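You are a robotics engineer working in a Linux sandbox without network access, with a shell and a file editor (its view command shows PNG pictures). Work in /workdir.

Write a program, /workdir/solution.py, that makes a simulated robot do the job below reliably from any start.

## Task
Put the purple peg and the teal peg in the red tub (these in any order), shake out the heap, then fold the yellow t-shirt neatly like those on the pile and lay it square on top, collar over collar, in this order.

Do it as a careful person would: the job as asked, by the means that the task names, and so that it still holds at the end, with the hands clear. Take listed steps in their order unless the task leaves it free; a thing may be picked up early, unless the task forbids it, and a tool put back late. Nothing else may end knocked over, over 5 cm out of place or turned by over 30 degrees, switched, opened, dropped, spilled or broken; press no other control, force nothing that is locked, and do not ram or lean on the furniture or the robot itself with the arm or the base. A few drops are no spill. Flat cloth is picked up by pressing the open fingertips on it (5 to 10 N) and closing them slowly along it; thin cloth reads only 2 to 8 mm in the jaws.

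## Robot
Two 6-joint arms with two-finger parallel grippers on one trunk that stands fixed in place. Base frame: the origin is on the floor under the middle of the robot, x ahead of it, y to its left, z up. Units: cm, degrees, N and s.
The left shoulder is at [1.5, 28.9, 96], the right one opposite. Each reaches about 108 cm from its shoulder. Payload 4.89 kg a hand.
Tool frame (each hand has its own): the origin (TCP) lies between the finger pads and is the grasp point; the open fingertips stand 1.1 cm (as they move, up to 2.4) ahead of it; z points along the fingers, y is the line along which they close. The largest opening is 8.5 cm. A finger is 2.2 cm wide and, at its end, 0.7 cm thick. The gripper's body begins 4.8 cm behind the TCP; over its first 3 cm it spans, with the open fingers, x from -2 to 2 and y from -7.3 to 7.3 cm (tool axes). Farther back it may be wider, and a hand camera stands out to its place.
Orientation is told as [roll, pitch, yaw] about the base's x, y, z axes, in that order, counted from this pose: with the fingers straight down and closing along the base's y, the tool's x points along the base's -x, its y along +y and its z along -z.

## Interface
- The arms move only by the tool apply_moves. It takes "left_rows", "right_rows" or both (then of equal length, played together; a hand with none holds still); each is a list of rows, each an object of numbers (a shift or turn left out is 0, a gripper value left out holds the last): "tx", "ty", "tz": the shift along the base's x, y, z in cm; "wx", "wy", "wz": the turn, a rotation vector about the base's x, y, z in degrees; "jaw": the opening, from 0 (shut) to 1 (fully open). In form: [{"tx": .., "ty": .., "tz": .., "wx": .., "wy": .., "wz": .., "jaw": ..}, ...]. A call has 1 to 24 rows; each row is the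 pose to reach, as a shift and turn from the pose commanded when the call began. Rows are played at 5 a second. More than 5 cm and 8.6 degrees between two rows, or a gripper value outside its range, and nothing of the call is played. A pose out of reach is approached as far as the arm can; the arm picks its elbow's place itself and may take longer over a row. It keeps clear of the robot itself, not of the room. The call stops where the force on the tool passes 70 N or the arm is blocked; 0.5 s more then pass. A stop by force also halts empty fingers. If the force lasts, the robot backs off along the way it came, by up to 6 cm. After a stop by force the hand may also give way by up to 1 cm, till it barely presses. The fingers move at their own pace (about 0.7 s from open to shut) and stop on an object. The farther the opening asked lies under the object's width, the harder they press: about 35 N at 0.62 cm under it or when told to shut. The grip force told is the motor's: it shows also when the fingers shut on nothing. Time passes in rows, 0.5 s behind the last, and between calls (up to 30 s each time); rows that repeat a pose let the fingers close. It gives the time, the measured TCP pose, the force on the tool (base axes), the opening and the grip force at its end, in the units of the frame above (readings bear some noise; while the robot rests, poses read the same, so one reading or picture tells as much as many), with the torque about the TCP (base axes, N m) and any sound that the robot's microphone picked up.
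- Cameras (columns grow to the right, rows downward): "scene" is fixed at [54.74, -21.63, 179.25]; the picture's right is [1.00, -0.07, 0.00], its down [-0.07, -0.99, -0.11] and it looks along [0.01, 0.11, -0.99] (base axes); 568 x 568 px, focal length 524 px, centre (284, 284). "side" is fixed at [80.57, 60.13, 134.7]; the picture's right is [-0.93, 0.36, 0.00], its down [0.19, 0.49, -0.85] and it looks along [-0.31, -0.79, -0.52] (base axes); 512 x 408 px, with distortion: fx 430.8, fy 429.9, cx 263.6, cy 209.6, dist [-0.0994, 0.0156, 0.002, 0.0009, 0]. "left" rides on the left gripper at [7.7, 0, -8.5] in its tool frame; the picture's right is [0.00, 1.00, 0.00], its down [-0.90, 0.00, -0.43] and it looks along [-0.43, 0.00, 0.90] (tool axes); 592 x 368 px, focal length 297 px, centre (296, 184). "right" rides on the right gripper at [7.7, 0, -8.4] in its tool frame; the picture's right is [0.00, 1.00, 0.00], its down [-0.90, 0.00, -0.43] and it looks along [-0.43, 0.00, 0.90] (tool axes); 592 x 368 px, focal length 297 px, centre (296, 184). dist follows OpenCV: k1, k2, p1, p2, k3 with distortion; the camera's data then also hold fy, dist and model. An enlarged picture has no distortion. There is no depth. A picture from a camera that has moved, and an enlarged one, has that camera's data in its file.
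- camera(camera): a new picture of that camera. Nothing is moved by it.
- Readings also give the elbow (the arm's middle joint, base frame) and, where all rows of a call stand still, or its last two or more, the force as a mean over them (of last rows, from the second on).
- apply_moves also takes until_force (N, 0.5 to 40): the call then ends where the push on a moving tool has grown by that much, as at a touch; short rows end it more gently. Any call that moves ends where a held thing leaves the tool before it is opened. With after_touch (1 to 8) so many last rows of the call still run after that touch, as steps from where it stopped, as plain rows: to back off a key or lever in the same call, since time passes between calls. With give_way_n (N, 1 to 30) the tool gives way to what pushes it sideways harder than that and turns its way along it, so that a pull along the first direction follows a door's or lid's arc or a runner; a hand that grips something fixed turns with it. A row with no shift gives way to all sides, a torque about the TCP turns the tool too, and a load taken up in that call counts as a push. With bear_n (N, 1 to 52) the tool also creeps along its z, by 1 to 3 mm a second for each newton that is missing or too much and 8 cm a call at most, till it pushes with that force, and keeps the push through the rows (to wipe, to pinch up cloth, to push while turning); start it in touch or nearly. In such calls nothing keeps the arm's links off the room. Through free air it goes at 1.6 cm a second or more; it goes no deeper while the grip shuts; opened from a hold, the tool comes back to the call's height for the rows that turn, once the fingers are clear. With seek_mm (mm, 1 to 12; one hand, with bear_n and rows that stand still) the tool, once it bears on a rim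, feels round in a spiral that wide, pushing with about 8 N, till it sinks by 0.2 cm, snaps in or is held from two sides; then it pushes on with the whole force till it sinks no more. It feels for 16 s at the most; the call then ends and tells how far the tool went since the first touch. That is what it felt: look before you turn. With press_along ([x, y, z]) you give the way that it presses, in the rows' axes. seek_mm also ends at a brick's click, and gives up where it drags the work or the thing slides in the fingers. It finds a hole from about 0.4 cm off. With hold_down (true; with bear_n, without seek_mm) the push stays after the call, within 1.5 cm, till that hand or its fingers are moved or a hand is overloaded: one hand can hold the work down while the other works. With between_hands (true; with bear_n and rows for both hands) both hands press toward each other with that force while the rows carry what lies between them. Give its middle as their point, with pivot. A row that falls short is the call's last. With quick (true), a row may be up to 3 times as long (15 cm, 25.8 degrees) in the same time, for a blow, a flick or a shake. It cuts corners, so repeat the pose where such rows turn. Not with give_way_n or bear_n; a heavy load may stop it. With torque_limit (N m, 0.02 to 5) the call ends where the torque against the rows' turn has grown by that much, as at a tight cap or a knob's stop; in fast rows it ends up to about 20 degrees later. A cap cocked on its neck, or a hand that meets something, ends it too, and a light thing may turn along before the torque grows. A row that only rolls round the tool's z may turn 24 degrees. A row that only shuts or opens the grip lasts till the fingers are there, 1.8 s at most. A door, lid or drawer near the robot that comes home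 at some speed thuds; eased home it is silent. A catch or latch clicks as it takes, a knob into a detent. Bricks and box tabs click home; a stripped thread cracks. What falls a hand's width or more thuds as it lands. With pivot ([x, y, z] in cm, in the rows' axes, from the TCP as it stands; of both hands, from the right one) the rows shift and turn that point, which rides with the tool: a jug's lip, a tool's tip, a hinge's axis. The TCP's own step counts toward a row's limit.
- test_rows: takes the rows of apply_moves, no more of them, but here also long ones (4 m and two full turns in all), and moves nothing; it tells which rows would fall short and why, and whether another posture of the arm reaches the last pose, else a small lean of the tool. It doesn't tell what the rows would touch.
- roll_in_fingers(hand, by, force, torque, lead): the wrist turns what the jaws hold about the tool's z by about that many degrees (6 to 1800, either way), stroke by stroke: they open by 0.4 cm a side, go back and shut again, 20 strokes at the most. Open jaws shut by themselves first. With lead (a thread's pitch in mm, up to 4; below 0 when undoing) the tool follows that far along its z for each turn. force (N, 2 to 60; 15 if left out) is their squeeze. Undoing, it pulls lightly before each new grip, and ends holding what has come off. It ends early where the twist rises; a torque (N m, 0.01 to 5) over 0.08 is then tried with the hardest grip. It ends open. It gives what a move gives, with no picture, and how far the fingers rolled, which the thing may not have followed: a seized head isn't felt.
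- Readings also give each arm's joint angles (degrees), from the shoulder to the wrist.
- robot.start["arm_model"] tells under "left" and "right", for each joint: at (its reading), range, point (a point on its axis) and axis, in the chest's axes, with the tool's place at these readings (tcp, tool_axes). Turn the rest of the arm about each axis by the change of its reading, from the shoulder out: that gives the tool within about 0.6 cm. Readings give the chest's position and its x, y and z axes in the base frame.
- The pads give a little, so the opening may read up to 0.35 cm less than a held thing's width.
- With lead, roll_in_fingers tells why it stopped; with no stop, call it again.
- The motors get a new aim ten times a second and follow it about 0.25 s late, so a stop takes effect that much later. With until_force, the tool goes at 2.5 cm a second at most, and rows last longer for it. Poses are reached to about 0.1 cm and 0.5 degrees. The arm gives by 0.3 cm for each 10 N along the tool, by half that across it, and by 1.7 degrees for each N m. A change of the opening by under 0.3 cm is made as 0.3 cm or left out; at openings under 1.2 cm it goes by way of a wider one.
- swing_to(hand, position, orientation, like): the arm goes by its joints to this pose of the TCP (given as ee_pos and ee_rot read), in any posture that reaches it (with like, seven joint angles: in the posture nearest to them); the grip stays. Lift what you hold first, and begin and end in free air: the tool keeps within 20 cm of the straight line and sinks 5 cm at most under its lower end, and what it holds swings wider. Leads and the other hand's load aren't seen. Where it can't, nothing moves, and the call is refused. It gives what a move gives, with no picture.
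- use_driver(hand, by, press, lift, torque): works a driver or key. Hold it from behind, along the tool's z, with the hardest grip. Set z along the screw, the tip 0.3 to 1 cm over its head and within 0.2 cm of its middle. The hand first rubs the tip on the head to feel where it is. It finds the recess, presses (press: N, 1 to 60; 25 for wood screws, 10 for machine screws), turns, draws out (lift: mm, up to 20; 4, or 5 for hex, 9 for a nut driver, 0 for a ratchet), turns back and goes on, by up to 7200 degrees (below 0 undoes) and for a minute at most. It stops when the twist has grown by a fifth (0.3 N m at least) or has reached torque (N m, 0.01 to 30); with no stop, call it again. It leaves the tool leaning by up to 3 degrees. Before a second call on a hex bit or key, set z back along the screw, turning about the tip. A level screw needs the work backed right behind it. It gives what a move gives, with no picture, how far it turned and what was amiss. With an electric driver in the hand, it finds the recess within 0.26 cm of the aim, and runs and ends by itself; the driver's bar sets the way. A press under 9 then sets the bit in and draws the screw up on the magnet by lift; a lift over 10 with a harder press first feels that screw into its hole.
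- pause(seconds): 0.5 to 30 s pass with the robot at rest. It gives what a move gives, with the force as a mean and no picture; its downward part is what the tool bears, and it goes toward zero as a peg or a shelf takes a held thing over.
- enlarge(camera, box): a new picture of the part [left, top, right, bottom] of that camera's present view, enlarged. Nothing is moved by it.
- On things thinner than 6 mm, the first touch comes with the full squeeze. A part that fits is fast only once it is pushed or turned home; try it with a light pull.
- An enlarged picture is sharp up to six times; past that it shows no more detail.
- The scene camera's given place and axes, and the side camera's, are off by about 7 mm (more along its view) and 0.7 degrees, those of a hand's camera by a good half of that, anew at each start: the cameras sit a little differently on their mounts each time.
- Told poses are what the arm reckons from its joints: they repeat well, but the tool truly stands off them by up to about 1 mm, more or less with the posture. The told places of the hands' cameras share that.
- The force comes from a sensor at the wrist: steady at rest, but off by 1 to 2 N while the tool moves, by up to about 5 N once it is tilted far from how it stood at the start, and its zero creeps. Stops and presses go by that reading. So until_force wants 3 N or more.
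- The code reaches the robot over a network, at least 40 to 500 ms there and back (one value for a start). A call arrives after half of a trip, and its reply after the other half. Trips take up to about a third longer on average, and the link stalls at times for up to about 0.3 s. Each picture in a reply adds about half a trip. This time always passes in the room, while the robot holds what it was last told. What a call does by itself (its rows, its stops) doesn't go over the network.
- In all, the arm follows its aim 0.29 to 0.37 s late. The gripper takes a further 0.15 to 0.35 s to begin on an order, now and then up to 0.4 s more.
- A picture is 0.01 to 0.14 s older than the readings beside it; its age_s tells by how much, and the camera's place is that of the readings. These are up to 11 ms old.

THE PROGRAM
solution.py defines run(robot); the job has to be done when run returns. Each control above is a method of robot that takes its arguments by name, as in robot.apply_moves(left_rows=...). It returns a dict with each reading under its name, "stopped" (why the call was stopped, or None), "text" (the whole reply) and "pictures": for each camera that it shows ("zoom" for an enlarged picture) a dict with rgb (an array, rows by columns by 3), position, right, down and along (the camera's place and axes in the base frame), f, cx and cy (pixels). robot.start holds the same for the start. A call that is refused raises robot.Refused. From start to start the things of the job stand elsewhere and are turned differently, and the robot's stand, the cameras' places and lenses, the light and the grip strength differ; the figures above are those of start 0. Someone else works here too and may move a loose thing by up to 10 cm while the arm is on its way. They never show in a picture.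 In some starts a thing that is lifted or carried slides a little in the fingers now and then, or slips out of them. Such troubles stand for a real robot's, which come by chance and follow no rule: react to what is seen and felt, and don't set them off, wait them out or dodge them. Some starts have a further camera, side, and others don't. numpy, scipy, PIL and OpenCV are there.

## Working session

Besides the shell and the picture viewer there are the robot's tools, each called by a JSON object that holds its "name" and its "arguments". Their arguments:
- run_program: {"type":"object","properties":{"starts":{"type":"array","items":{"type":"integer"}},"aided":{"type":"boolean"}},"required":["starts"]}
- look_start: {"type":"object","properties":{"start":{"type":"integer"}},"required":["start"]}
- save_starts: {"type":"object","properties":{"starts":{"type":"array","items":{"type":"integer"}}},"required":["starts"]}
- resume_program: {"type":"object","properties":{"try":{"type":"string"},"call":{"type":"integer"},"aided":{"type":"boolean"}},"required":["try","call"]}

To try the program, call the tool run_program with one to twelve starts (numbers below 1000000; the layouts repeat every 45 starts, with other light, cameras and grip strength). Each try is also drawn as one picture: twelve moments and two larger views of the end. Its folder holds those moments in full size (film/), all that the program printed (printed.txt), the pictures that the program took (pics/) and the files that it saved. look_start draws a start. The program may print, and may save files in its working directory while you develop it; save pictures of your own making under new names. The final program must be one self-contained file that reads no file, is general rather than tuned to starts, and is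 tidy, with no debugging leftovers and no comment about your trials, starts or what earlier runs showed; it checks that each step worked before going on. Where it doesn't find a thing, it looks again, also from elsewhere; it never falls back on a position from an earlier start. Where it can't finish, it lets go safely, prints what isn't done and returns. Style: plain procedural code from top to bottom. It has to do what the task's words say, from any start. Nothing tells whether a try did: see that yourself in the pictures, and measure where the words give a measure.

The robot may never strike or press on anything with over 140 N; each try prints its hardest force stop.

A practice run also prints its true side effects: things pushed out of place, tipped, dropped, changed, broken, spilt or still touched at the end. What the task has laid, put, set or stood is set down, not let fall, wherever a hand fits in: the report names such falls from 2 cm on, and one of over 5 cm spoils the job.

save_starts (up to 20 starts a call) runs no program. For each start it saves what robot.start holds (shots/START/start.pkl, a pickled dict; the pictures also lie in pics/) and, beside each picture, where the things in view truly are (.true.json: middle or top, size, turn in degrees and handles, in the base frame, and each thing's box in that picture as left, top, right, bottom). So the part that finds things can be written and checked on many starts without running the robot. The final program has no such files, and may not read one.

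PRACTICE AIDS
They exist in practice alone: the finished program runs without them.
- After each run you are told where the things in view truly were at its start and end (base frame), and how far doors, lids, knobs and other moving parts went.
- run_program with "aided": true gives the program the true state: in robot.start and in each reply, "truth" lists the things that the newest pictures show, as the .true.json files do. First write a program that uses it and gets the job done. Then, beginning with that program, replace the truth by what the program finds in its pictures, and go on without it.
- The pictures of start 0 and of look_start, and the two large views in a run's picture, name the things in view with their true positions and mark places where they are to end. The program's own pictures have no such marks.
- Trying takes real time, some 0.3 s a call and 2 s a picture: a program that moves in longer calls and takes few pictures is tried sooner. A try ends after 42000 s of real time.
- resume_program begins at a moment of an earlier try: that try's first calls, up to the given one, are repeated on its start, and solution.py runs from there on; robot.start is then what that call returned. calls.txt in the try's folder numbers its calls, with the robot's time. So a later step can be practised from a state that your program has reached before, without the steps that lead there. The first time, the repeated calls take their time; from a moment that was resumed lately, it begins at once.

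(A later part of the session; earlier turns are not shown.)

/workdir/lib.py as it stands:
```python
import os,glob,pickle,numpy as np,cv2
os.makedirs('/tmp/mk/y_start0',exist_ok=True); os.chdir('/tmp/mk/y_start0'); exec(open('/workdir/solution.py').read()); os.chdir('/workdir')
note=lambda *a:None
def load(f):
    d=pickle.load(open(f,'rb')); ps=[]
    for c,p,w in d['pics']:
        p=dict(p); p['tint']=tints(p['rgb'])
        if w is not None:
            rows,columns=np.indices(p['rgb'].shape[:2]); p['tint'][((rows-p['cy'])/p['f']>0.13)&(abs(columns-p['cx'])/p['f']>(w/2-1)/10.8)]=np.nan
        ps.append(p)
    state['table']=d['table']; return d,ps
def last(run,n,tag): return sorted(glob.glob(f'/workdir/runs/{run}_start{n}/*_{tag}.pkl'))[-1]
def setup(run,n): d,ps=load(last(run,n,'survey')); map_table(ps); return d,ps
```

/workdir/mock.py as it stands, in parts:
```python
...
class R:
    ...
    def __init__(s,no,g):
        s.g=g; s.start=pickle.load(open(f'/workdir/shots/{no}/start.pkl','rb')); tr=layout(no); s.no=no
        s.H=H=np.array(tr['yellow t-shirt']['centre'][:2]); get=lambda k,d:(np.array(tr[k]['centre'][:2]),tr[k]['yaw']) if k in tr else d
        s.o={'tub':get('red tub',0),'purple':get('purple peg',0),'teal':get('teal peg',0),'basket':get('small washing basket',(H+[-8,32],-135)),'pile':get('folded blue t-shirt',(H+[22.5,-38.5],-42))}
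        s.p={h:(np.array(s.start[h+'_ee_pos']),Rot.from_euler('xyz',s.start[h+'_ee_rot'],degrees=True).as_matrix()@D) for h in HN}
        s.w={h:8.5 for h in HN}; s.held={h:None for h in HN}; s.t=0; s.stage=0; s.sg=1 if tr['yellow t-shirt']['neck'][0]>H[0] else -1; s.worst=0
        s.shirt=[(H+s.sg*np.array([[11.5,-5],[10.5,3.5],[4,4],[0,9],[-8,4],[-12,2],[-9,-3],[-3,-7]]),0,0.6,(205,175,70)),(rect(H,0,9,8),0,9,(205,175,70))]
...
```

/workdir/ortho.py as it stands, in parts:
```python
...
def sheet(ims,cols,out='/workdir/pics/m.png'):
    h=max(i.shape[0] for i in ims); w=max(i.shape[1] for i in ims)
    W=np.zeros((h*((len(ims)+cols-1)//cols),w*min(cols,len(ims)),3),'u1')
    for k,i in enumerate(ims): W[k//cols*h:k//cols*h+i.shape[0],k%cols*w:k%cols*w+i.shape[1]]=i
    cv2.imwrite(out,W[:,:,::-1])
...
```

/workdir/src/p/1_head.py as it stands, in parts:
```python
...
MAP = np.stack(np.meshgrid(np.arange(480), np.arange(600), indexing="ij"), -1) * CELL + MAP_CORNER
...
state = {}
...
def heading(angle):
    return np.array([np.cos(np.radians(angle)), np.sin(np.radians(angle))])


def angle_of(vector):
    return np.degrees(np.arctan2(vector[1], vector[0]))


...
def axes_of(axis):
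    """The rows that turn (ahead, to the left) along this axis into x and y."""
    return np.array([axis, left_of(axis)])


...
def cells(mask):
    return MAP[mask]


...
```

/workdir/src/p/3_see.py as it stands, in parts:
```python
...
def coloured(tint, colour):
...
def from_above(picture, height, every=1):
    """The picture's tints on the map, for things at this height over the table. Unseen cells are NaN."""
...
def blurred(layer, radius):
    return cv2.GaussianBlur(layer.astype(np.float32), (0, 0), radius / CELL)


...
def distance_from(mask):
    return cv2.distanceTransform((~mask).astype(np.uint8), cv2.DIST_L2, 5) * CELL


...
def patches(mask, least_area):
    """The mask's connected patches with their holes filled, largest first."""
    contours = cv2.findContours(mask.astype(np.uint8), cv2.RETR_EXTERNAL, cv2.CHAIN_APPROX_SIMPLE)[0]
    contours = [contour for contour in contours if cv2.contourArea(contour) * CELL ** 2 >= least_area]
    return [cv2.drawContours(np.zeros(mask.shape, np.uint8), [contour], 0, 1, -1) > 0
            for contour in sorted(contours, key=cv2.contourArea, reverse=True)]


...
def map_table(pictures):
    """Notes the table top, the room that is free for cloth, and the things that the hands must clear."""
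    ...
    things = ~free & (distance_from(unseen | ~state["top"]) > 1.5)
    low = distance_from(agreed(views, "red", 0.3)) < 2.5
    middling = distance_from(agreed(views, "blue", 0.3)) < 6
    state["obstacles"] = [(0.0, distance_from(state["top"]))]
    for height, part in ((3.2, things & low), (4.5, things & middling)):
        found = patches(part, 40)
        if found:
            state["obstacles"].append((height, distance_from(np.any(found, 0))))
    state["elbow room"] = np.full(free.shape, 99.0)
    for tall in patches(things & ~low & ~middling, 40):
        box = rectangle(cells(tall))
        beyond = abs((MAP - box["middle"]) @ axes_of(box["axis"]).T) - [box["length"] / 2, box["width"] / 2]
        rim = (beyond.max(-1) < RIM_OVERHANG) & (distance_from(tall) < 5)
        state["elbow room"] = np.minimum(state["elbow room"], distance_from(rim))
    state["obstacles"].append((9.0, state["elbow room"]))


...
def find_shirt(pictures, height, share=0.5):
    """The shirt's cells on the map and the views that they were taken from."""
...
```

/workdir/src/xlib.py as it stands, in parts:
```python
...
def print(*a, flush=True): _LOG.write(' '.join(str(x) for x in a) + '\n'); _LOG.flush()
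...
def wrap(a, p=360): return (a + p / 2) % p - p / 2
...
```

View /workdir/pics/m.png

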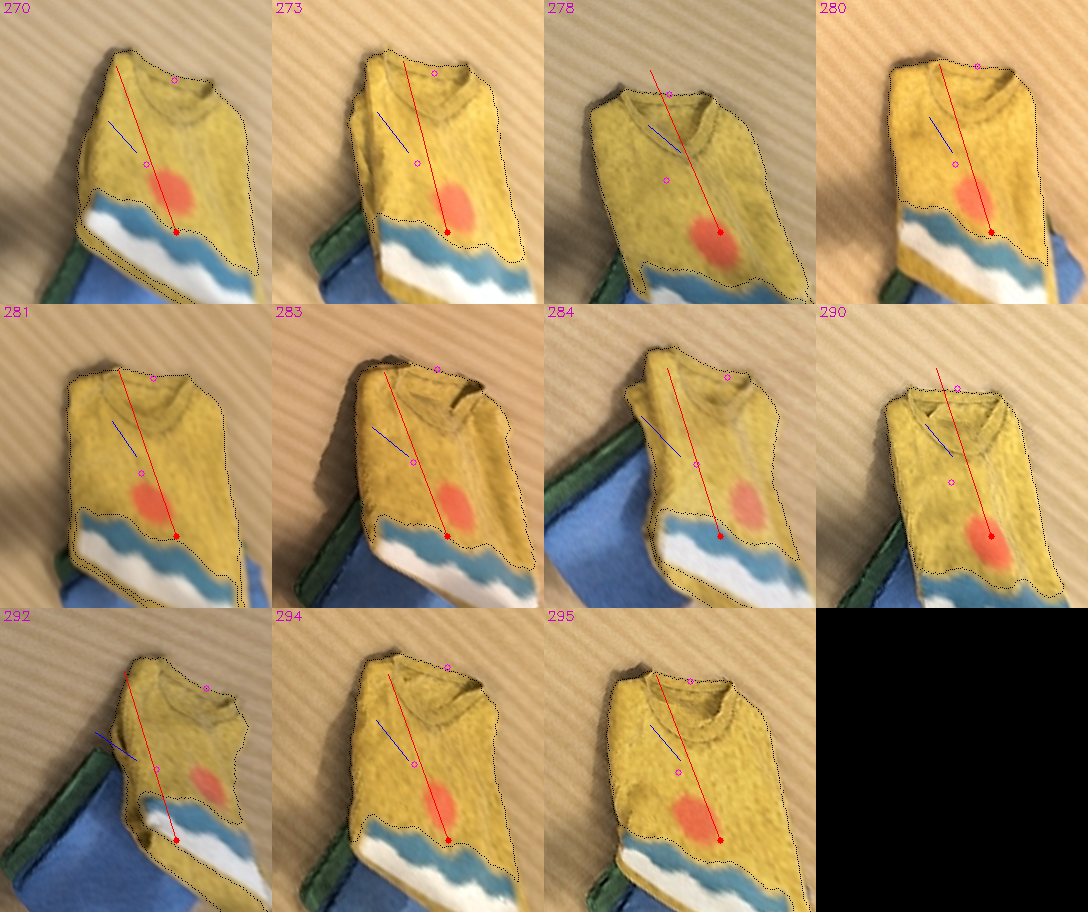

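```bash
cd /workdir; cat > /tmp/dm2.py <<'E'
import re,glob,sys,pickle,numpy as np
exec(open('/workdir/lib.py').read())
def arr(s): return np.array([float(x) for x in s.split()])
data=[]
for run in sys.argv[1].split(','):
 for dn in sorted(glob.glob(f'/workdir/runs/{run}_start*')):
  L=open(dn+'/log.txt').read()
  for k,f in enumerate(sorted(glob.glob(dn+'/*_drag.pkl'))):
    d,ps=load(f); p=ps[0]
    B=re.findall(r'\nbundle \{origin:\[(.*?)\] axis:<(.*?)> width:(\S+) length:(\S+) middle:\[(.*?)\]',L.split('\nDRAG')[k])[-1]
    TB=re.findall(r'TRUTH bundle \{centre:\[(.*?)\].*?neck:\[(.*?)\]',L.split('\nDRAG')[k])[-1]
    D=re.findall(r'\ndrag \[(.*?)\] \[(.*?)\] held \[(.*?)\] bearing (\S+) stop \[(.*?)\] (\S+) (\S+) (\S+)',L)[k]
    ax=heading(float(B[1])+float(D[5])); stop=arr(D[4]); held=arr(D[2])[:2]; t=d['truth']['yellow t-shirt']
    true=[wrap(angle_of(np.array(t[key][:2])-stop)-float(D[5])-angle_of(arr(TB[i])[:2]-held)) for i,key in enumerate(('centre','neck'))]
    data.append((dn[-3:],p,ax,stop,float(D[3])+float(D[5]),true,d['table']))
def meas(m,ax,stop,w,it,kind):
    a=ax
    for _ in range(it):
        al,ac=axes_of(a)@(cells(m)-stop).T; s=al>np.percentile(al,99.5)-w
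        if kind=='mid': c=(ac[s].min()+ac[s].max())/2; q=np.array([al.max()-2,c])
        else: q=np.array([al[s].mean(),ac[s].mean()])
        b=angle_of(a)+angle_of(q); a=heading(b-17)
    return b
T=np.array([x[5] for x in data])
for h in (1.0,2.5):
  ms=[]
  for x in data: state['table']=x[6]; ms.append(find_shirt([x[1]],h)[0])
  for kind in('mid','mean'):
    for w in (5,7,9,11):
      for it in (1,3):
        e=np.array([wrap(meas(m,x[2],x[3],w,it,kind)-x[4]) for m,x in zip(ms,data)])
        out=[]
        for y in (T[:,0],T[:,1]):
            c=np.polyfit(e,y,1); out.append('%.2f %+.1f sd %.1f'%(*c,(y-np.polyval(c,e)).std()))
        print(h,kind,w,it,out,e.round(0))
print(T.T.round(0))
E
python3 /tmp/dm2.py 016
```

```text
1.0 mid 5 1 ['1.33 -0.5 sd 2.2', '1.40 +0.0 sd 1.9'] [-15.  -8.  -3.  -7.  -8. -15. -10.  -3. -19. -12.  -9.]
1.0 mid 5 3 ['0.87 -2.1 sd 2.1', '0.93 -1.5 sd 1.4'] [-24. -12.  -1.  -8.  -9. -19. -17.  -3. -26. -16. -11.]
1.0 mid 7 1 ['1.26 +0.1 sd 2.4', '1.36 +0.9 sd 1.7'] [-17.  -8.  -4.  -7.  -8. -16. -12.  -4. -20. -14. -10.]
1.0 mid 7 3 ['0.89 -1.3 sd 2.6', '0.96 -0.4 sd 1.7'] [-26. -11.  -3.  -9. -10. -19. -16.  -4. -26. -16. -13.]
1.0 mid 9 1 ['1.27 +0.6 sd 2.6', '1.38 +1.7 sd 1.7'] [-18.  -7.  -5.  -7.  -8. -17. -13.  -4. -20. -13. -11.]
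1.0 mid 9 3 ['0.85 -0.8 sd 3.0', '0.93 +0.2 sd 2.1'] [-27. -13.  -5. -10. -11. -21. -16.  -6. -27. -16. -14.]
1.0 mid 11 1 ['1.34 +1.5 sd 2.8', '1.46 +2.8 sd 1.9'] [-17.  -7.  -6.  -8.  -8. -17. -13.  -5. -20. -13. -11.]
1.0 mid 11 3 ['0.79 -0.5 sd 3.3', '0.88 +0.7 sd 2.4'] [-29. -15.  -6. -10. -12. -25. -17.  -7. -29. -17. -16.]
1.0 mean 5 1 ['1.52 -4.1 sd 2.0', '1.58 -4.0 sd 2.0'] [-11.  -5.   1.  -4.  -4. -10.  -7.  -0. -14.  -9.  -5.]
1.0 mean 5 3 ['0.91 -6.0 sd 2.2', '0.94 -5.9 sd 2.3'] [-15.  -8.   6.  -6.  -6. -14. -11.   0. -21. -11.  -6.]
1.0 mean 7 1 ['1.30 -4.8 sd 1.9', '1.36 -4.6 sd 1.7'] [-12.  -5.   2.  -4.  -5. -12.  -8.   0. -16. -10.  -5.]
1.0 mean 7 3 ['0.88 -6.0 sd 2.1', '0.92 -5.9 sd 1.9'] [-18.  -7.   6.  -5.  -5. -15. -12.   0. -22. -12.  -6.]
1.0 mean 9 1 ['1.17 -5.4 sd 1.8', '1.23 -5.2 sd 1.4'] [-13.  -5.   3.  -4.  -4. -12.  -9.   1. -17. -10.  -5.]
1.0 mean 9 3 ['0.86 -6.4 sd 2.1', '0.91 -6.2 sd 1.7'] [-18.  -7.   6.  -5.  -5. -15. -12.   1. -21. -11.  -6.]
1.0 mean 11 1 ['1.09 -6.2 sd 1.8', '1.15 -6.0 sd 1.2'] [-14.  -4.   3.  -3.  -4. -12. -10.   1. -18.  -9.  -5.]
1.0 mean 11 3 ['0.85 -6.9 sd 2.1', '0.90 -6.7 sd 1.6'] [-18.  -6.   6.  -4.  -4. -15. -12.   2. -21. -11.  -5.]
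2.5 mid 5 1 ['1.48 -3.3 sd 2.6', '1.56 -2.9 sd 2.2'] [-13.  -4.  -0.  -5.  -6. -11.  -7.  -0. -14.  -9.  -7.]
2.5 mid 5 3 ['1.00 -4.3 sd 2.3', '1.06 -4.0 sd 1.9'] [-19.  -7.   2.  -6.  -7. -14. -11.  -0. -20. -12.  -7.]
2.5 mid 7 1 ['1.41 -2.4 sd 2.6', '1.50 -1.9 sd 2.1'] [-14.  -5.  -2.  -5.  -6. -13.  -8.  -1. -15. -11.  -7.]
2.5 mid 7 3 ['1.00 -3.7 sd 2.7', '1.08 -3.2 sd 2.0'] [-21.  -7.  -0.  -6.  -7. -14. -11.  -1. -20. -12.  -8.]
2.5 mid 9 1 ['1.45 -1.8 sd 2.8', '1.57 -1.0 sd 2.1'] [-15.  -5.  -2.  -5.  -6. -13.  -9.  -2. -15. -10.  -8.]
2.5 mid 9 3 ['1.00 -3.1 sd 3.1', '1.09 -2.3 sd 2.3'] [-22.  -8.  -2.  -7.  -8. -15. -11.  -2. -20. -12. -10.]
2.5 mid 11 1 ['1.55 -0.8 sd 2.9', '1.68 +0.1 sd 2.2'] [-14.  -5.  -3.  -6.  -6. -13.  -9.  -2. -15. -10.  -8.]
2.5 mid 11 3 ['0.98 -2.6 sd 3.2', '1.07 -1.7 sd 2.5'] [-22.  -9.  -2.  -7.  -8. -18. -11.  -3. -21. -13. -11.]
2.5 mean 5 1 ['1.69 -7.6 sd 2.4', '1.75 -7.6 sd 2.5'] [ -8.  -2.   4.  -2.  -3.  -7.  -4.   2. -10.  -6.  -3.]
2.5 mean 5 3 ['1.08 -9.1 sd 2.6', '1.10 -9.2 sd 2.8'] [-11.  -4.   9.  -3.  -3.  -8.  -6.   3. -14.  -8.  -2.]
2.5 mean 7 1 ['1.46 -7.9 sd 2.2', '1.52 -7.9 sd 2.2'] [ -9.  -2.   4.  -2.  -3.  -8.  -5.   2. -11.  -7.  -3.]
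2.5 mean 7 3 ['1.03 -9.0 sd 2.4', '1.07 -9.0 sd 2.4'] [-12.  -3.   8.  -3.  -3.  -9.  -6.   3. -15.  -8.  -2.]
2.5 mean 9 1 ['1.33 -8.5 sd 2.1', '1.40 -8.5 sd 1.9'] [-10.  -2.   5.  -2.  -2.  -8.  -5.   3. -12.  -7.  -3.]
2.5 mean 9 3 ['1.02 -9.3 sd 2.3', '1.07 -9.3 sd 2.2'] [-13.  -2.   9.  -2.  -2.  -9.  -6.   4. -14.  -7.  -2.]
2.5 mean 11 1 ['1.26 -9.3 sd 1.9', '1.32 -9.3 sd 1.7'] [-10.  -1.   6.  -1.  -2.  -8.  -6.   4. -12.  -6.  -2.]
2.5 mean 11 3 ['1.02 -9.9 sd 2.2', '1.07 -9.9 sd 2.0'] [-12.  -2.   9.  -1.  -2.  -9.  -6.   5. -13.  -7.  -2.]
[[-19. -11.  -4. -11. -11. -18. -20.  -2. -26. -19. -10.]
 [-22.  -9.  -4.  -9. -10. -19. -19.  -5. -27. -17. -11.]]
```

```bash
cd /workdir; cat > /tmp/rim.py <<'E'
import re,glob,sys,pickle,numpy as np
exec(open('/workdir/lib.py').read())
from ortho import sheet
ims=[]
for run in sys.argv[1].split(','):
 for dn in sorted(glob.glob(f'/workdir/runs/{run}_start*')):
  h=sorted(glob.glob(dn+'/*_heap.pkl'))
  if not h: continue
  d,ps=load(dn+'/01_survey.pkl'); d2,p2=load(h[0]); b=(d2['truth'] or {}).get('small washing basket')
  if not b: continue
  map_table(ps+p2); old=state['elbow room']
  hi=[from_above(p,8.5) for p in ps+p2]
  free=np.any([blurred(coloured(v,'wood')|coloured(v,'yellow'),0.4)>0.5 for v in hi],0)
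  c,ax=np.array(b['centre'][:2]),heading(b['yaw'])
  new=distance_from(np.any(patches(~free&(old<4),40),0))
  # true rim, corner radius 2.5, on the side that faces the work
  q=abs((MAP-c)@axes_of(ax).T)-[11.5,7]; true=np.linalg.norm(np.maximum(q,0),axis=-1)-2.5
  ring=(true>3)&(true<5)&state['top']&((MAP-c)@heading(-70)>3)
  print(dn[-9:],b['centre'][:2],b['yaw'],'old %+.1f %+.1f %+.1f'%tuple(np.percentile((old-true)[ring],(0,50,100))),'new %+.1f %+.1f %+.1f'%tuple(np.percentile((new-true)[ring],(0,50,100))),'n',len(patches(old==0,10)))
  im=np.full(old.shape+(3,),255,'u1'); im[~state['top']]=200; im[old==0,0]=100; im[new==0,1]=120; im[abs(true)<0.15]=0
  im=np.rot90(im[60:330,80:560]).copy(); cv2.putText(im,dn[-3:],(3,12),0,.45,(200,0,200)); ims.append(cv2.resize(im,None,fx=.7,fy=.7,interpolation=cv2.INTER_AREA))
sheet(ims,9)
E
python3 /tmp/rim.py 014,015,016
```

```text
_start180 [70.2, 26.7] -132.0 old -4.9 -1.7 +0.2 new -1.2 -0.1 +0.0 n 2
_start183 [73.9, 23.7] -135.0 old -4.8 -2.1 -1.1 new -1.8 +0.2 +0.4 n 2
_start184 [65.1, 21.1] -134.0 old -4.9 -2.3 -0.6 new -1.2 -0.2 +0.3 n 2
_start185 [73.1, 24.4] -114.0 old -4.8 -3.0 -0.8 new -1.3 -0.2 +0.2 n 2
_start188 [70.2, 24.9] -137.0 old -5.0 -2.8 -0.5 new -1.4 +0.1 +0.4 n 3
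_start189 [66.4, 27.8] -137.0 old -5.0 -1.9 -0.4 new -2.1 +0.4 +1.2 n 1
_start190 [77.0, 36.1] -147.0 old -5.0 -1.1 -0.4 new -2.7 -0.2 +1.0 n 1
_start192 [74.1, 24.9] -134.0 old -4.4 -1.3 -0.6 new -1.9 -0.3 -0.0 n 2
_start193 [68.9, 33.2] -134.0 old -4.9 -2.0 -0.8 new -2.6 -0.1 +0.3 n 2
_start195 [63.4, 20.3] -136.0 old -5.0 -2.3 -0.9 new -0.5 -0.2 +0.1 n 2
_start198 [70.1, 28.2] -117.0 old -4.5 -2.8 +0.3 new -0.6 +0.1 +0.6 n 2
_start199 [66.7, 26.2] -124.0 old -4.2 -3.1 +0.3 new -0.9 +0.0 +0.2 n 3
5_start21 [72.5, 30.5] -141.0 old -5.0 -0.8 -0.7 new -2.1 +0.3 +0.5 n 2
5_start22 [70.6, 26.6] -133.0 old -4.7 -2.3 -1.2 new -2.2 +0.4 +0.6 n 3
_start229 [65.1, 21.1] -134.0 old -4.6 -1.5 +1.4 new -1.6 +0.4 +1.0 n 3
5_start23 [66.2, 20.4] -133.0 old -4.9 -2.6 -1.1 new -1.4 -0.0 +0.4 n 2
_start230 [73.1, 24.4] -114.0 old -4.9 -2.7 -0.3 new -1.1 -0.3 +0.3 n 1
_start233 [70.2, 24.9] -137.0 old -5.0 -2.3 -0.0 new -1.5 -0.1 +0.2 n 3
_start238 [68.9, 33.2] -134.0 old -4.9 -1.9 -1.5 new -2.8 -0.1 +0.5 n 2
_start239 [72.7, 33.4] -148.0 old -5.0 +0.1 +0.3 new -3.7 +1.0 +1.2 n 2
5_start24 [72.4, 26.4] -125.0 old -3.6 -2.6 -0.4 new -1.4 +0.5 +0.9 n 2
5_start25 [75.4, 37.7] -140.0 old -4.9 -1.8 -1.2 new -3.9 +0.2 +1.0 n 2
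_start270 [70.2, 26.7] -132.0 old -4.6 -1.4 +0.2 new -1.4 +0.1 +0.3 n 2
_start274 [65.1, 21.1] -134.0 old -4.9 -2.3 +1.6 new -0.8 +0.0 +0.2 n 3
```

View /workdir/pics/m.png

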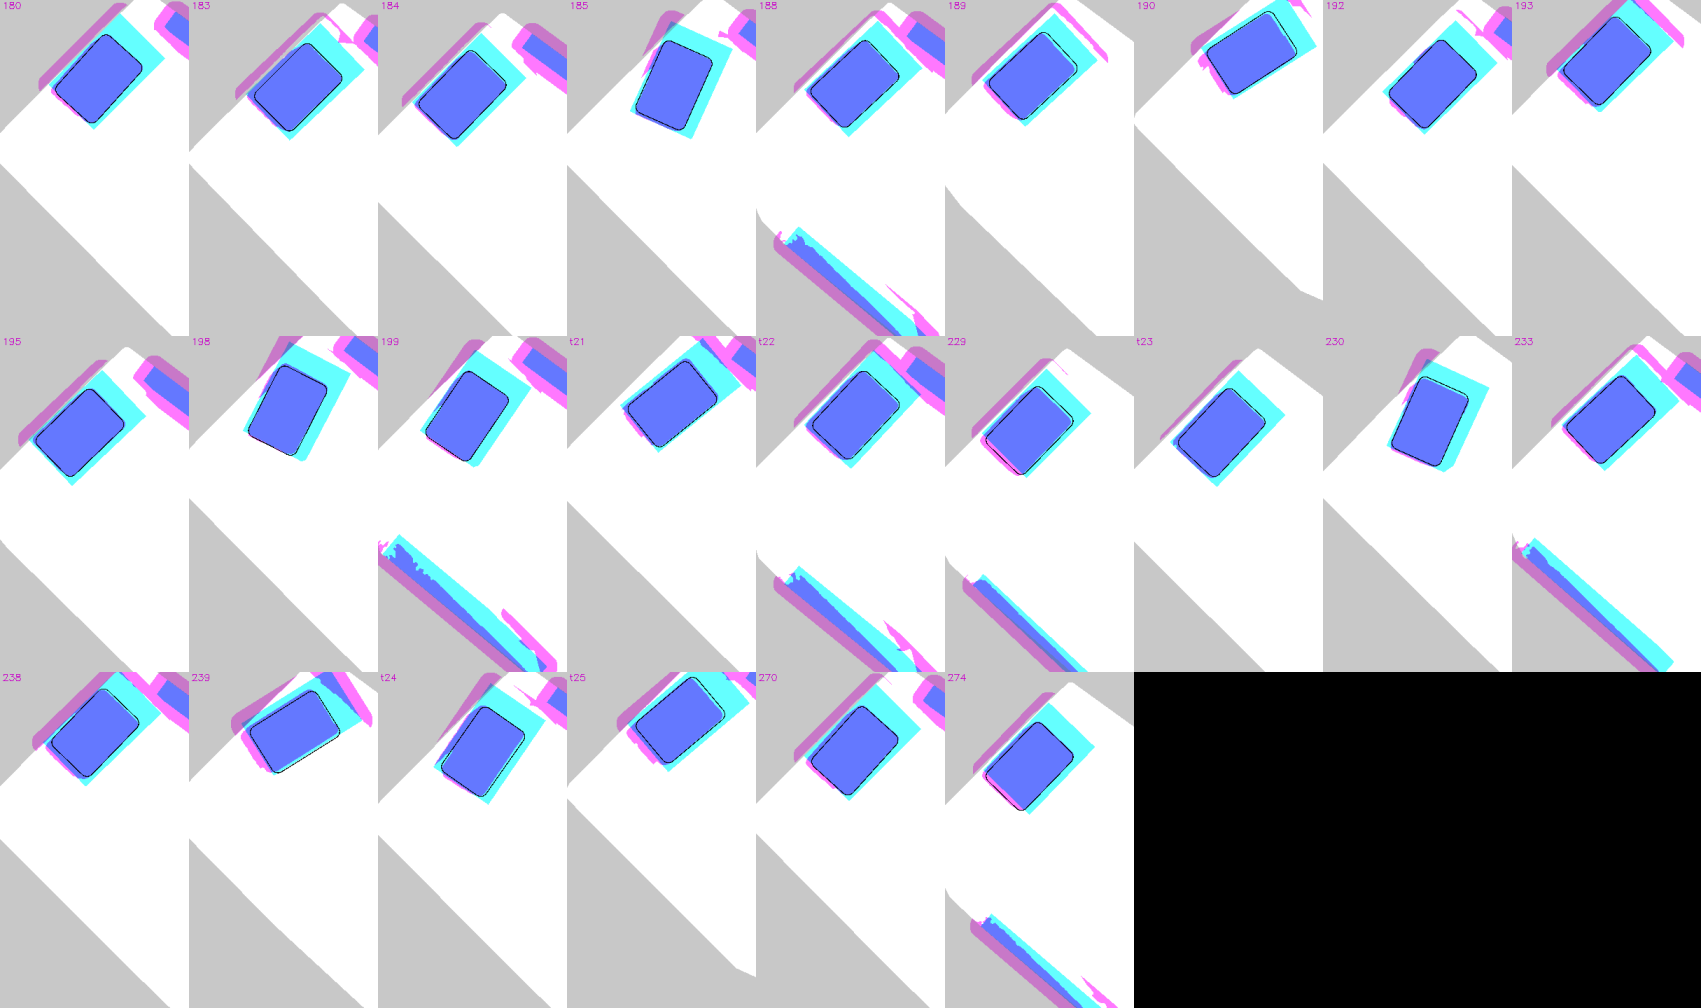

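```bash
cd /workdir; cat /tmp/stg.py | head -30; python3 /tmp/stg.py 015 22,233,238,239,229; grep -h "^frame" runs/01[456]_start*/log.txt | awk '{$1="";print}' | sed 's/middle:\[[^]]*\]//' | paste - <(grep -c "^frame" runs/01[456]_start*/log.txt | awk -F'[/:]' '{for(i=0;i<$4;i++)print $2}')
```

```text
exec(open('/workdir/lib.py').read())
import re,sys
from ortho import sheet
def frame_view(p,c,ax,z,s,hw,hl):
    v,u=np.indices((int(2*hl*s),int(2*hw*s))); W=c+((hl-v/s)[...,None]*ax+(hw-u/s)[...,None]*left_of(ax))
    r=np.dstack([W,np.full(u.shape,z)])-p['position']; d=r@p['along']
    return cv2.remap(p['rgb'],(p['cx']+p['f']*(r@p['right'])/d).astype('f4'),(p['cy']+p['f']*(r@p['down'])/d).astype('f4'),cv2.INTER_CUBIC)
vec=lambda s:np.array(s.split(),float)
def fr(l): return vec(re.search(r'middle:\[([^\]]*)\]',l).group(1)),heading(float(re.search(r'axis:<([^>]*)>',l).group(1))),float(re.search(r'width:(\S+)',l).group(1)),float(re.search(r'length:(\S+)',l).group(1))
if __name__=='__main__':
  ims=[]
  for n in sys.argv[2].split(','):
    d=f'/workdir/runs/{sys.argv[1]}_start{n}'; L=open(d+'/log.txt').read().split('\n'); row=[]
    c,ax,w,l=fr([x for x in L if x.startswith('frame')][-1]); G=lambda t:sorted(glob.glob(d+f'/*_{t}.pkl'))
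    P=lambda f,k=-1:pickle.load(open(f,'rb'))['pics'][k][1]
    row.append(frame_view(P(G('lay2')[-1]),c,ax,74.6,5.5,24,24))
    for f in (G('side')[0],G('side')[-1]):
        im=frame_view(P(f),c,ax,75.2,5.5,16,24).copy(); cv2.line(im,(88,0),(88,264),(0,0,0)); row.append(im)
    for f,x in zip(G('bundle'),[x for x in L if x.startswith('bundle')]):
        c,ax,w,l=fr(x); im=frame_view(P(f),c,ax,75.5,8.25,14,16).copy(); cv2.rectangle(im,(int(115.5-w*4.125),int(132-l*4.125)),(int(115.5+w*4.125),int(132+l*4.125)),(0,0,0)); row.append(im)
    im=np.hstack(row[:5]); cv2.putText(im,n,(3,12),0,.45,(200,0,200)); ims.append(im)
  sheet(ims,2)
 {origin:[58.7 -7.7] axis:<0.8> width:31.69 length:42.2  sides:[18.48 20.23] area:1381}	014_start180
 {origin:[ 63. -12.1] axis:<-0.2> width:31.27 length:41.8  sides:[19.69 20.31] area:1355}	014_start183
 {origin:[ 54.1 -14.3] axis:<-1.1> width:30.73 length:42.81  sides:[23.73 22.03] area:1409}	014_start184
 {origin:[ 63.5 -10.5] axis:<0.2> width:30.48 length:41.74  sides:[23.18 21.32] area:1337}	014_start185
 {origin:[55.3 -6.5] axis:<-2.7> width:30.6 length:40.69  sides:[23.99 23.28] area:1359}	014_start188
 {origin:[ 56.7 -11.4] axis:<2.4> width:29.59 length:43.7  sides:[22.8 20.02] area:1353}	014_start189
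 {origin:[68. -2.3] axis:<0.9> width:30.92 length:42.73  sides:[23.27 23.73] area:1429}	014_start190
 {origin:[59. -6.7] axis:<0.1> width:30.2 length:43  sides:[23.44 21.06] area:1371}	014_start192
 {origin:[62. -6.1] axis:<-0.3> width:30.95 length:43.48  sides:[23.72 22.03] area:1423}	014_start193
 {origin:[ 58.2 -17.3] axis:<3.2> width:30.26 length:42.17  sides:[23.24 22.12] area:1369}	014_start195
 {origin:[56.2 -2.5] axis:<-1.6> width:29.69 length:40.92  sides:[23.88 22.14] area:1330}	014_start198
 {origin:[55. -5.8] axis:<0.6> width:29.82 length:43.02  sides:[23.67 22.11] area:1374}	014_start199
 {origin:[58. -3.3] axis:<-0.5> width:30.88 length:42.97  sides:[23.85 21.9] area:1416}	015_start20
 {origin:[56.2 -3.4] axis:<-0.2> width:30.95 length:41.3  sides:[23.83 22.17] area:1379}	015_start21
 {origin:[54.2 -7.2] axis:<2.4> width:31.64 length:40.65  sides:[18.12 23.13] area:1345}	015_start22
 {origin:[ 54.7 -12.7] axis:<-1.6> width:31.06 length:42.19  sides:[23.14 20.95] area:1365}	015_start229
 {origin:[ 55.2 -11.6] axis:<0.0> width:31.78 length:42  sides:[19.62 19.13] area:1364}	015_start229
 {origin:[ 55. -12.3] axis:<-3.1> width:31.69 length:41.64  sides:[20.96 20.16] area:1366}	015_start229
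 {origin:[ 53.3 -14.4] axis:<-0.2> width:30.71 length:41.49  sides:[23.23 21.02] area:1360}	015_start23
 {origin:[65.1 -7.9] axis:<2.5> width:29.59 length:41.42  sides:[21.85 18.72] area:1265}	015_start230
 {origin:[55.5 -7.1] axis:<1.2> width:30 length:42.07  sides:[22.66 20.33] area:1309}	015_start233
 {origin:[64. 0.5] axis:<3.4> width:30.19 length:42.75  sides:[21.84 20.46] area:1330}	015_start236
 {origin:[ 60.2 -10.2] axis:<0.4> width:30.48 length:42.24  sides:[23.17 22.08] area:1346}	015_start238
 {origin:[54.8 -4.4] axis:<0.9> width:32.09 length:43.15  sides:[19.85 19.63] area:1422}	015_start239
 {origin:[54.7 -3.2] axis:<-1.5> width:32.31 length:41.38  sides:[22.51 20.58] area:1386}	015_start239
 {origin:[54.5 -4.2] axis:<2.1> width:31.62 length:42.11  sides:[19.32 20.3] area:1397}	015_start239
 {origin:[63.1 -7.1] axis:<-3.2> width:30.02 length:41.16  sides:[21.4 20.63] area:1297}	015_start24
 {origin:[62.2 -1.5] axis:<2.7> width:30.66 length:43.14  sides:[18.18 21.79] area:1324}	015_start25
 {origin:[59.7 -7.1] axis:<0.9> width:31.28 length:43.33  sides:[22.09 20.19] area:1403}	016_start270
 {origin:[ 63.2 -12.5] axis:<0.4> width:31.86 length:42.48  sides:[21.02 20.48] area:1409}	016_start273
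 {origin:[ 56.6 -10.5] axis:<-2.4> width:30.75 length:43.69  sides:[23.17 21.63] area:1422}	016_start274
 {origin:[54. -6.1] axis:<-1.8> width:30.56 length:43.82  sides:[23.97 20.4] area:1420}	016_start278
 {origin:[67.5 -1.6] axis:<-7.7> width:31.05 length:42.43  sides:[24.48 22.31] area:1413}	016_start280
 {origin:[61.7 2.7] axis:<-1.9> width:30.86 length:43.39  sides:[24.39 21.32] area:1412}	016_start281
 {origin:[63.3 -4.2] axis:<0.4> width:30.11 length:43.94  sides:[23.01 20.99] area:1392}	016_start283
 {origin:[55.9 -5.3] axis:<0.5> width:31.89 length:42.29  sides:[20.8 20.98] area:1408}	016_start284
 {origin:[58.2 -3.2] axis:<0.4> width:30.78 length:44.02  sides:[17.7 23.08] area:1408}	016_start290
 {origin:[55.5 -7.2] axis:<-2.2> width:31.47 length:42.38  sides:[21.65 18.37] area:1365}	016_start292
 {origin:[62.5 -7.8] axis:<-0.7> width:30.41 length:42.42  sides:[24.21 22.8] area:1406}	016_start294
 {origin:[62.8 1.1] axis:<1.7> width:31.02 length:44.36  sides:[21.16 22.08] area:1418}	016_start295
```

View /workdir/pics/m.png

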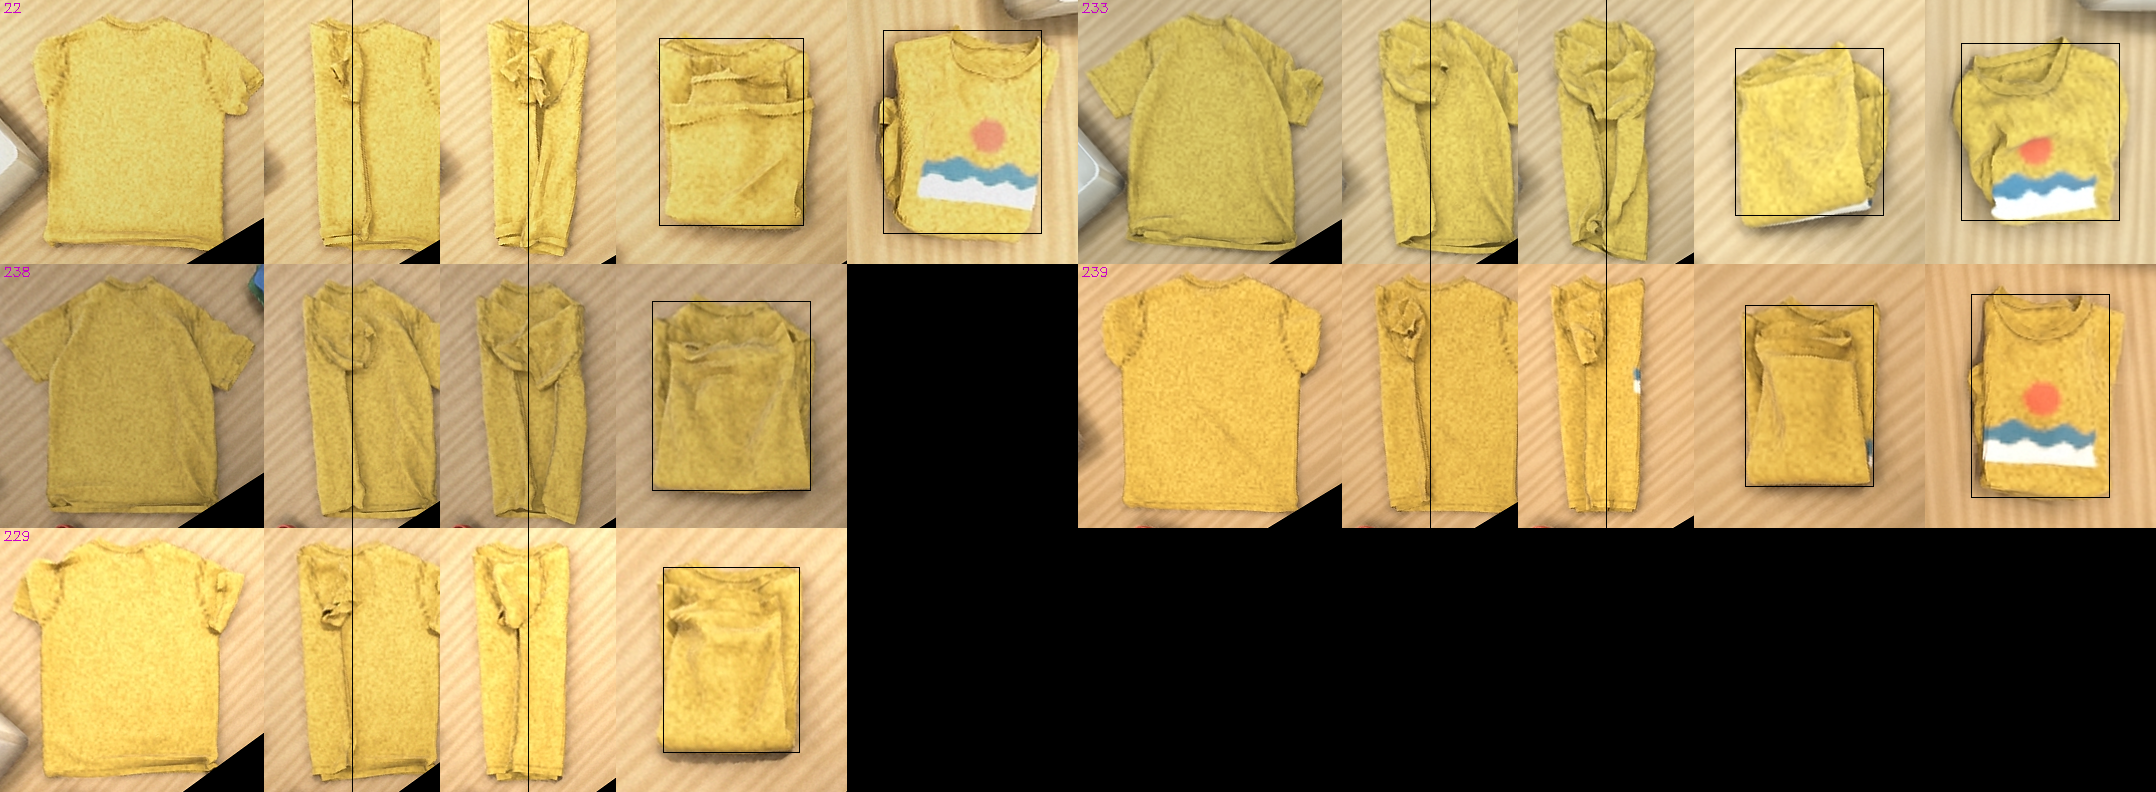

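```bash
cd /workdir; cat > /tmp/cal2.py <<'E'
import re,glob,sys,pickle,numpy as np
np.set_printoptions(precision=2,suppress=True,linewidth=200)
exec(open('/workdir/lib.py').read())
np.set_printoptions(precision=2,suppress=True,linewidth=200)
def arr(s): return np.array([float(x) for x in s.split()])
rows=[]
for dn in sorted(glob.glob(f'/workdir/runs/016_start*')):
    L=open(dn+'/log.txt').read()
    if 'TRUTH laid' not in L: continue
    b=pickle.load(open(sorted(glob.glob(dn+'/*_pile.pkl'))[0],'rb'))['truth']['folded blue t-shirt']
    c,ax=np.array(b['centre'][:2]),heading(b['yaw']+90); R=axes_of(ax)
    B=re.findall(r'\nbundle \{origin:\[(.*?)\] axis:<(.*?)> width:(\S+) length:(\S+) middle:\[(.*?)\]',L)[-1]
    TB=re.findall(r'TRUTH bundle \{centre:\[(.*?)\].*?neck:\[(.*?)\]',L)[-1]
    TL=re.findall(r'TRUTH laid \{centre:\[(.*?)\].*?neck:\[(.*?)\]',L)[-1]
    D=re.findall(r'\ndrag \[(.*?)\] \[(.*?)\] held \[(.*?)\] bearing (\S+) stop \[(.*?)\] (\S+) (\S+) (\S+)',L)[-1]
    E=re.findall(r'DRAG \[(.*?)\] error (\S+) swerve (\S+)',L)[-1]
    P=re.findall(r'\npile \{origin:\[(.*?)\] axis:<(.*?)>',L)[-1]
    bax=float(B[1]); held=arr(D[2])[:2]; goal=arr(D[1]); stop=arr(D[4])
    Rb=axes_of(heading(bax)); c0,n0=[Rb@(arr(t)[:2]-held) for t in TB]; c1,n1=[R@(arr(t)[:2]-goal) for t in TL]
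    miss=bax+float(D[6])-float(P[1])
    d,ps=load(sorted(glob.glob(dn+'/*_drag.pkl'))[0]); pts=cells(find_shirt(ps,1.0)[0]); tr=heading(bax+float(D[5]))
    al=pts@tr; seen=angle_of(pts[al>np.percentile(al,99.5)-11].mean(0)-stop)
    ref=angle_of(arr(B[4])+(float(B[3])/2-5.5)*heading(bax)-held)+float(D[5]); e=wrap(seen-ref)
    y=(angle_of(c1)-angle_of(c0)+angle_of(n1)-angle_of(n0))/2
    print(dn[-3:],'e %.1f'%e,'sw',E[2],'miss %.1f'%miss,'y %.1f'%y)
    if dn[-3:]!='273': rows.append([1,e,float(E[2]),miss,y])
rows=np.array(rows); w=np.linalg.lstsq(rows[:,:4],rows[:,4],rcond=None)[0]; print(w,(rows[:,4]-rows[:,:4]@w).round(1))
E
python3 /tmp/cal2.py; cat mock.py mockall.sh
```

```text
270 e -18.6 sw 0 miss 1.0 y -17.1
273 e -10.1 sw 0 miss 11.9 y -4.8
278 e -2.7 sw -3 miss 0.7 y -14.1
280 e -7.4 sw 0 miss 8.1 y 0.1
281 e -8.6 sw 0 miss 15.1 y 6.1
283 e -17.8 sw 3 miss 0.9 y -3.8
284 e -14.0 sw 0 miss 3.5 y -14.3
290 e -3.1 sw -3 miss 1.2 y -13.4
292 e -22.4 sw 3 miss 1.9 y -6.6
294 e -13.3 sw 3 miss 3.1 y 0.8
295 e -9.2 sw 0 miss 5.2 y -3.6
[-0.03  0.99  4.11  0.93] [ 0.4  0.2 -0.1  0.6  0.8 -3.7  0.9  1.4 -1.1  0.7]
import pickle,sys,os,json,numpy as np,cv2,time
from scipy.spatial.transform import Rotation as Rot
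src=open('/workdir/solution.py').read()
D=np.diag([-1.,1,-1]); HN=('left','right')
def hd(a): return np.array([np.cos(np.radians(a)),np.sin(np.radians(a))])
def lf(v): return np.array([-v[1],v[0]])
def rect(c,yaw,a,b): e=hd(yaw);f=lf(e); return np.array([c+e*a/2*i+f*b/2*j for i,j in((1,1),(-1,1),(-1,-1),(1,-1))])
def layout(no):
    tr={}
    for c in ('scene','left','right','side'):
        for t in json.load(open(f'/workdir/shots/{no}/pics/000_{c}.true.json'))['things']: tr[t['name']]=t
    return {**pickle.load(open('/workdir/layouts.pkl','rb'))[no],**tr}
class Refused(Exception): pass
class R:
    Refused=Refused
    def __init__(s,no,g):
        s.g=g; s.start=pickle.load(open(f'/workdir/shots/{no}/start.pkl','rb')); tr=layout(no); s.no=no
        s.H=H=np.array(tr['yellow t-shirt']['centre'][:2]); get=lambda k,d:(np.array(tr[k]['centre'][:2]),tr[k]['yaw']) if k in tr else d
        s.o={'tub':get('red tub',0),'purple':get('purple peg',0),'teal':get('teal peg',0),'basket':get('small washing basket',(H+[-8,32],-135)),'pile':get('folded blue t-shirt',(H+[22.5,-38.5],-42))}
        s.p={h:(np.array(s.start[h+'_ee_pos']),Rot.from_euler('xyz',s.start[h+'_ee_rot'],degrees=True).as_matrix()@D) for h in HN}
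        s.w={h:8.5 for h in HN}; s.held={h:None for h in HN}; s.t=0; s.stage=0; s.sg=1 if tr['yellow t-shirt']['neck'][0]>H[0] else -1; s.worst=0
        s.shirt=[(H+s.sg*np.array([[11.5,-5],[10.5,3.5],[4,4],[0,9],[-8,4],[-12,2],[-9,-3],[-3,-7]]),0,0.6,(205,175,70)),(rect(H,0,9,8),0,9,(205,175,70))]
    def rep(s,stopped=None):
        r={'clock':round(s.t,1),'text':'','stopped':stopped,'pictures':{}}
        for h in HN:
            r[h+'_ee_pos']=s.p[h][0].tolist(); r[h+'_ee_rot']=Rot.from_matrix(s.p[h][1]@D).as_euler('xyz',degrees=True).tolist(); r[h+'_width']=s.w[h]; r[h+'_contact_force']=[0,0,0]; r[h+'_finger_force']=0
        return r
    def tip(s,h): return s.p[h][0]+2.4*s.p[h][1][:,2]
    def released(s):
        Y=(205,175,70); a,b=s.tip('left')[:2],s.tip('right')[:2]; m=(a+b)/2; l=(a-b)/np.linalg.norm(a-b); ax=-lf(l); s.stage+=1
        if s.stage==3 and s.g.get('FORCE_REDO') and not hasattr(s,'redone'): s.stage=1; s.redone=1; s.sg=-1
        P=lambda pts,o,ax:np.array([o+p*ax+q*lf(ax) for p,q in pts])
        if s.stage==1:
            s.shirt=[(P([(-1,20),(4,19),(23,14.5),(23,-14.5),(4,-19),(-1,-20)],m,ax),0,.6,Y)]
            s.shirt+=[(P([(1,2),(4,2),(4,-2),(1,-2)],m,ax),.6,.6,(225,85,55))] if s.sg>0 else [(P([(1,8),(4,8),(4,-8),(1,-8)],m,ax),.6,.6,(225,220,210))]
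        else:
            if s.stage==2: s.fr=(m-2.7*ax,ax)
            half=lambda f:[(0,6.6),(40,8.6),(41,6),(39,0)] if f else [(0,15.5),(25,15.5),(23,18.5),(31,22.5),(38.5,15.5),(41,6),(39,0)]
            if s.stage<6: s.shirt=[(P(half(s.stage>3)+[(p,-q) for p,q in half(s.stage>4)[::-1]],*s.fr),0,.6,Y)]

            if s.stage==6: s.shirt=[(P([(-17,7.6),(4,8.8),(4,-8.8),(-17,-7.6)],m,ax),0,2,Y)]
            if s.stage==7: s.shirt=[(P([(-3,8.3),(19,9.3),(19,-9.3),(-3,-8.3)],m,-ax),0,2,Y),(P([(-1,7),(2,7),(2,-7),(-1,-7)],m,-ax),2,2,(225,220,210))]
            if s.stage>=8:
                c,y=s.o['pile']; s.shirt=[(P([(-11,9.5),(11,9.5),(11,-9.5),(-11,-9.5)],c,hd(y+90)),4.2,6.3,Y)]
    def apply_moves(s,until_force=None,quick=False,**k):
        n=None; base=dict(s.p); stopped=None; k={h:k[h+'_rows'] for h in HN if h+'_rows' in k}; ns={len(v) for v in k.values()}
        assert len(ns)==1 and 1<=min(ns)<=24,ns
        for i in range(min(ns)):
            rel=False; s.t+=.2
            for h,rows in k.items():
                w=rows[i]; p=base[h][0]+[w['tx'],w['ty'],w['tz']]; Rr=Rot.from_rotvec(np.radians([w['wx'],w['wy'],w['wz']])).as_matrix()@base[h][1]
                q=3 if quick else 1
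                assert np.linalg.norm(p-s.p[h][0])<=5*q and np.degrees(Rot.from_matrix(Rr@s.p[h][1].T).magnitude())<=8.6*q,'step'
                s.p[h]=(p,Rr); t=s.tip(h)
                fl=78.2 if np.linalg.norm(t[:2]-s.o['pile'][0])<9 else 74
                if until_force and t[2]<fl: s.p[h]=(p+[0,0,fl-t[2]],Rr); stopped='touch'
                if s.held[h] in s.o: s.o[s.held[h]]=(t[:2],np.degrees(np.arctan2(-Rr[1,0],-Rr[0,0])))
                if 'jaw' in w:
                    assert 0<=w['jaw']<=1; j=w['jaw']*8.5
                    if j<1.4 and not s.held[h] and t[2]<78:
                        for c in ('purple','teal'):
                            if np.linalg.norm(t[:2]-s.o[c][0])<1.5: s.held[h]=c
                        if j<.1 and not s.held[h] and np.linalg.norm(s.o['tub'][0]-s.o['teal'][0])<6 and t[2]<76: s.held[h]='cloth'
                    if j>2 and s.held[h]: rel|=s.held[h]=='cloth'; s.held[h]=None
                    s.w[h]=j if not s.held[h] else .4 if s.held[h]=='cloth' else 1.64
            if until_force==3 and np.linalg.norm(s.tip('left')-s.tip('right'))>(28 if s.stage==1 else 41): stopped='taut'
            if rel and not getattr(s,'slipped',0)==1: s.released()
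            elif rel: s.slipped=2
            if os.environ.get('SLIP')==str(s.stage) and not hasattr(s,'slipped') and s.held['right']=='cloth' and s.tip('right')[2]>float(os.environ.get('Z',80)):
                s.held['right']=None; s.w['right']=0; s.slipped=1 if s.held['left'] else 2; stopped='the held thing left the tool'
            s.check()
            if stopped: break
        s.t+=.7
        return s.rep(stopped)
    def check(s):
        g=s.g; st=g['state']
        if 'table' not in st: return
        old=st['reply']; st['reply']=s.rep(); sh=[g['arm_balls'](h,g['measured_pose'](h,st[h][3])[None]) for h in HN]; o=g['overlap'](sh[0][0],sh[1][0])[0]
        if max(o,sh[0][1][0],sh[1][1][0])>0.9: s.bad.append((round(s.t,1),[f for f in (sys._getframe(i).f_code.co_name for i in (3,4,5)) if f not in('play','move')][0],s.stage,round(o,1),round(sh[0][1][0],1),round(sh[1][1][0],1)))
        st['reply']=old
    def camera(s,camera):
        p=dict(s.start['pictures'][camera])
        if camera in HN:
            t,Rr=s.p[camera]; p.update(position=t+Rr@[7.7,0,-8.5],right=Rr@[0,1,0],down=Rr@[-.903,0,-.43],along=Rr@[-.43,0,.903])
            im=np.full((368,592,3),(120,117,110),'u1')
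            def draw(poly,z0,z1,col):
                poly=np.vstack([np.linspace(a,b,40) for a,b in zip(poly,np.roll(poly,-1,0))]); out=[]
                for z in np.linspace(z0,z1,max(1,int((z1-z0)*2))):
                    d=np.c_[poly,np.full(len(poly),74+z)]-p['position']; w=d@p['along']; ok=w>2
                    if ok.sum()>2: cv2.fillPoly(im,[np.rint(np.c_[p['cx']+p['f']*(d@p['right'])/w,p['cy']+p['f']*(d@p['down'])/w][ok]*8).astype('i4')],col,cv2.LINE_AA,3)
            c=s.H+[-49,7]; u=hd(-45);v=hd(45)
            draw(np.array([c,c+u*160,c+u*160+v*72,c+v*72]),0,0,(200,170,125))
            draw(rect(*s.o['basket'],28,19),0,8.5,(225,222,210)); draw(rect(*s.o['tub'],15,9),0,3,(175,65,50))
            draw(rect(*s.o['pile'],18.9,22.9),0,2.1,(50,85,55)); draw(rect(*s.o['pile'],18.9,22.9),2.1,4.2,(85,130,190))
            c,y=s.o['pile']; draw(np.array([c+a*hd(y+90)+b*hd(y) for a,b in [(9,5),(6,0),(9,-5),(6.8,0)]]),4.2,4.2,(60,95,150))
            for k,col in (('purple',(140,85,185)),('teal',(55,165,150))):
                if k not in s.held.values(): draw(rect(*s.o[k],8.4,1.8),0,1.6,col)
            if 'cloth' not in s.held.values():
                for l in s.shirt: draw(*l)
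            elif s.stage==7:
                y=np.degrees(np.arctan2(-s.p['right'][1][1,0],-s.p['right'][1][0,0])); draw(s.tip('right')[:2]+np.array([[-3,-2.8],[19,-3],[19,15.5],[-3,14]])@np.array([hd(y+90),hd(y+180)]),0,2,(205,175,70))
            p['rgb']=im
        r=s.rep(); r['pictures']={camera:p}; s.t+=.3; return r
    def enlarge(s,camera,box): assert box[0]<box[2] and box[1]<box[3],box; r=s.camera(camera); r['pictures']={'zoom':r['pictures'][camera]}; return r
    def pause(s,seconds): s.t+=seconds; return s.rep()
if __name__=='__main__':
  for no in map(int,sys.argv[1:]):
    d=f'/tmp/mk/x_start{no}'; os.makedirs(d,exist_ok=True); os.chdir(d); os.system('rm -f *'); g={}; exec(compile(src,'solution.py','exec'),g)
    g.update(eval(os.environ.get('V','{}'))); r=R(no%45,g); r.bad=[]; t0=time.process_time(); g['run'](r)
    bad={}
    for b in [b for b in r.bad if 'peg' not in b[1]]: k=b[1:3]; bad[k]=np.maximum(bad.get(k,0),b[3:]).round(1)
    print('start',no,'sim',round(r.t),'cpu',round(time.process_time()-t0,1),'stage',r.stage,{k:v.tolist() for k,v in bad.items()})
cd /workdir; (python3 mock.py 0 1 2 3 4 5 6 7 8 9 > /tmp/a.txt 2>&1 & python3 mock.py 10 11 12 13 14 15 16 17 18 19 > /tmp/b.txt 2>&1; wait); cat /tmp/a.txt /tmp/b.txt | cut -c1-330
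```

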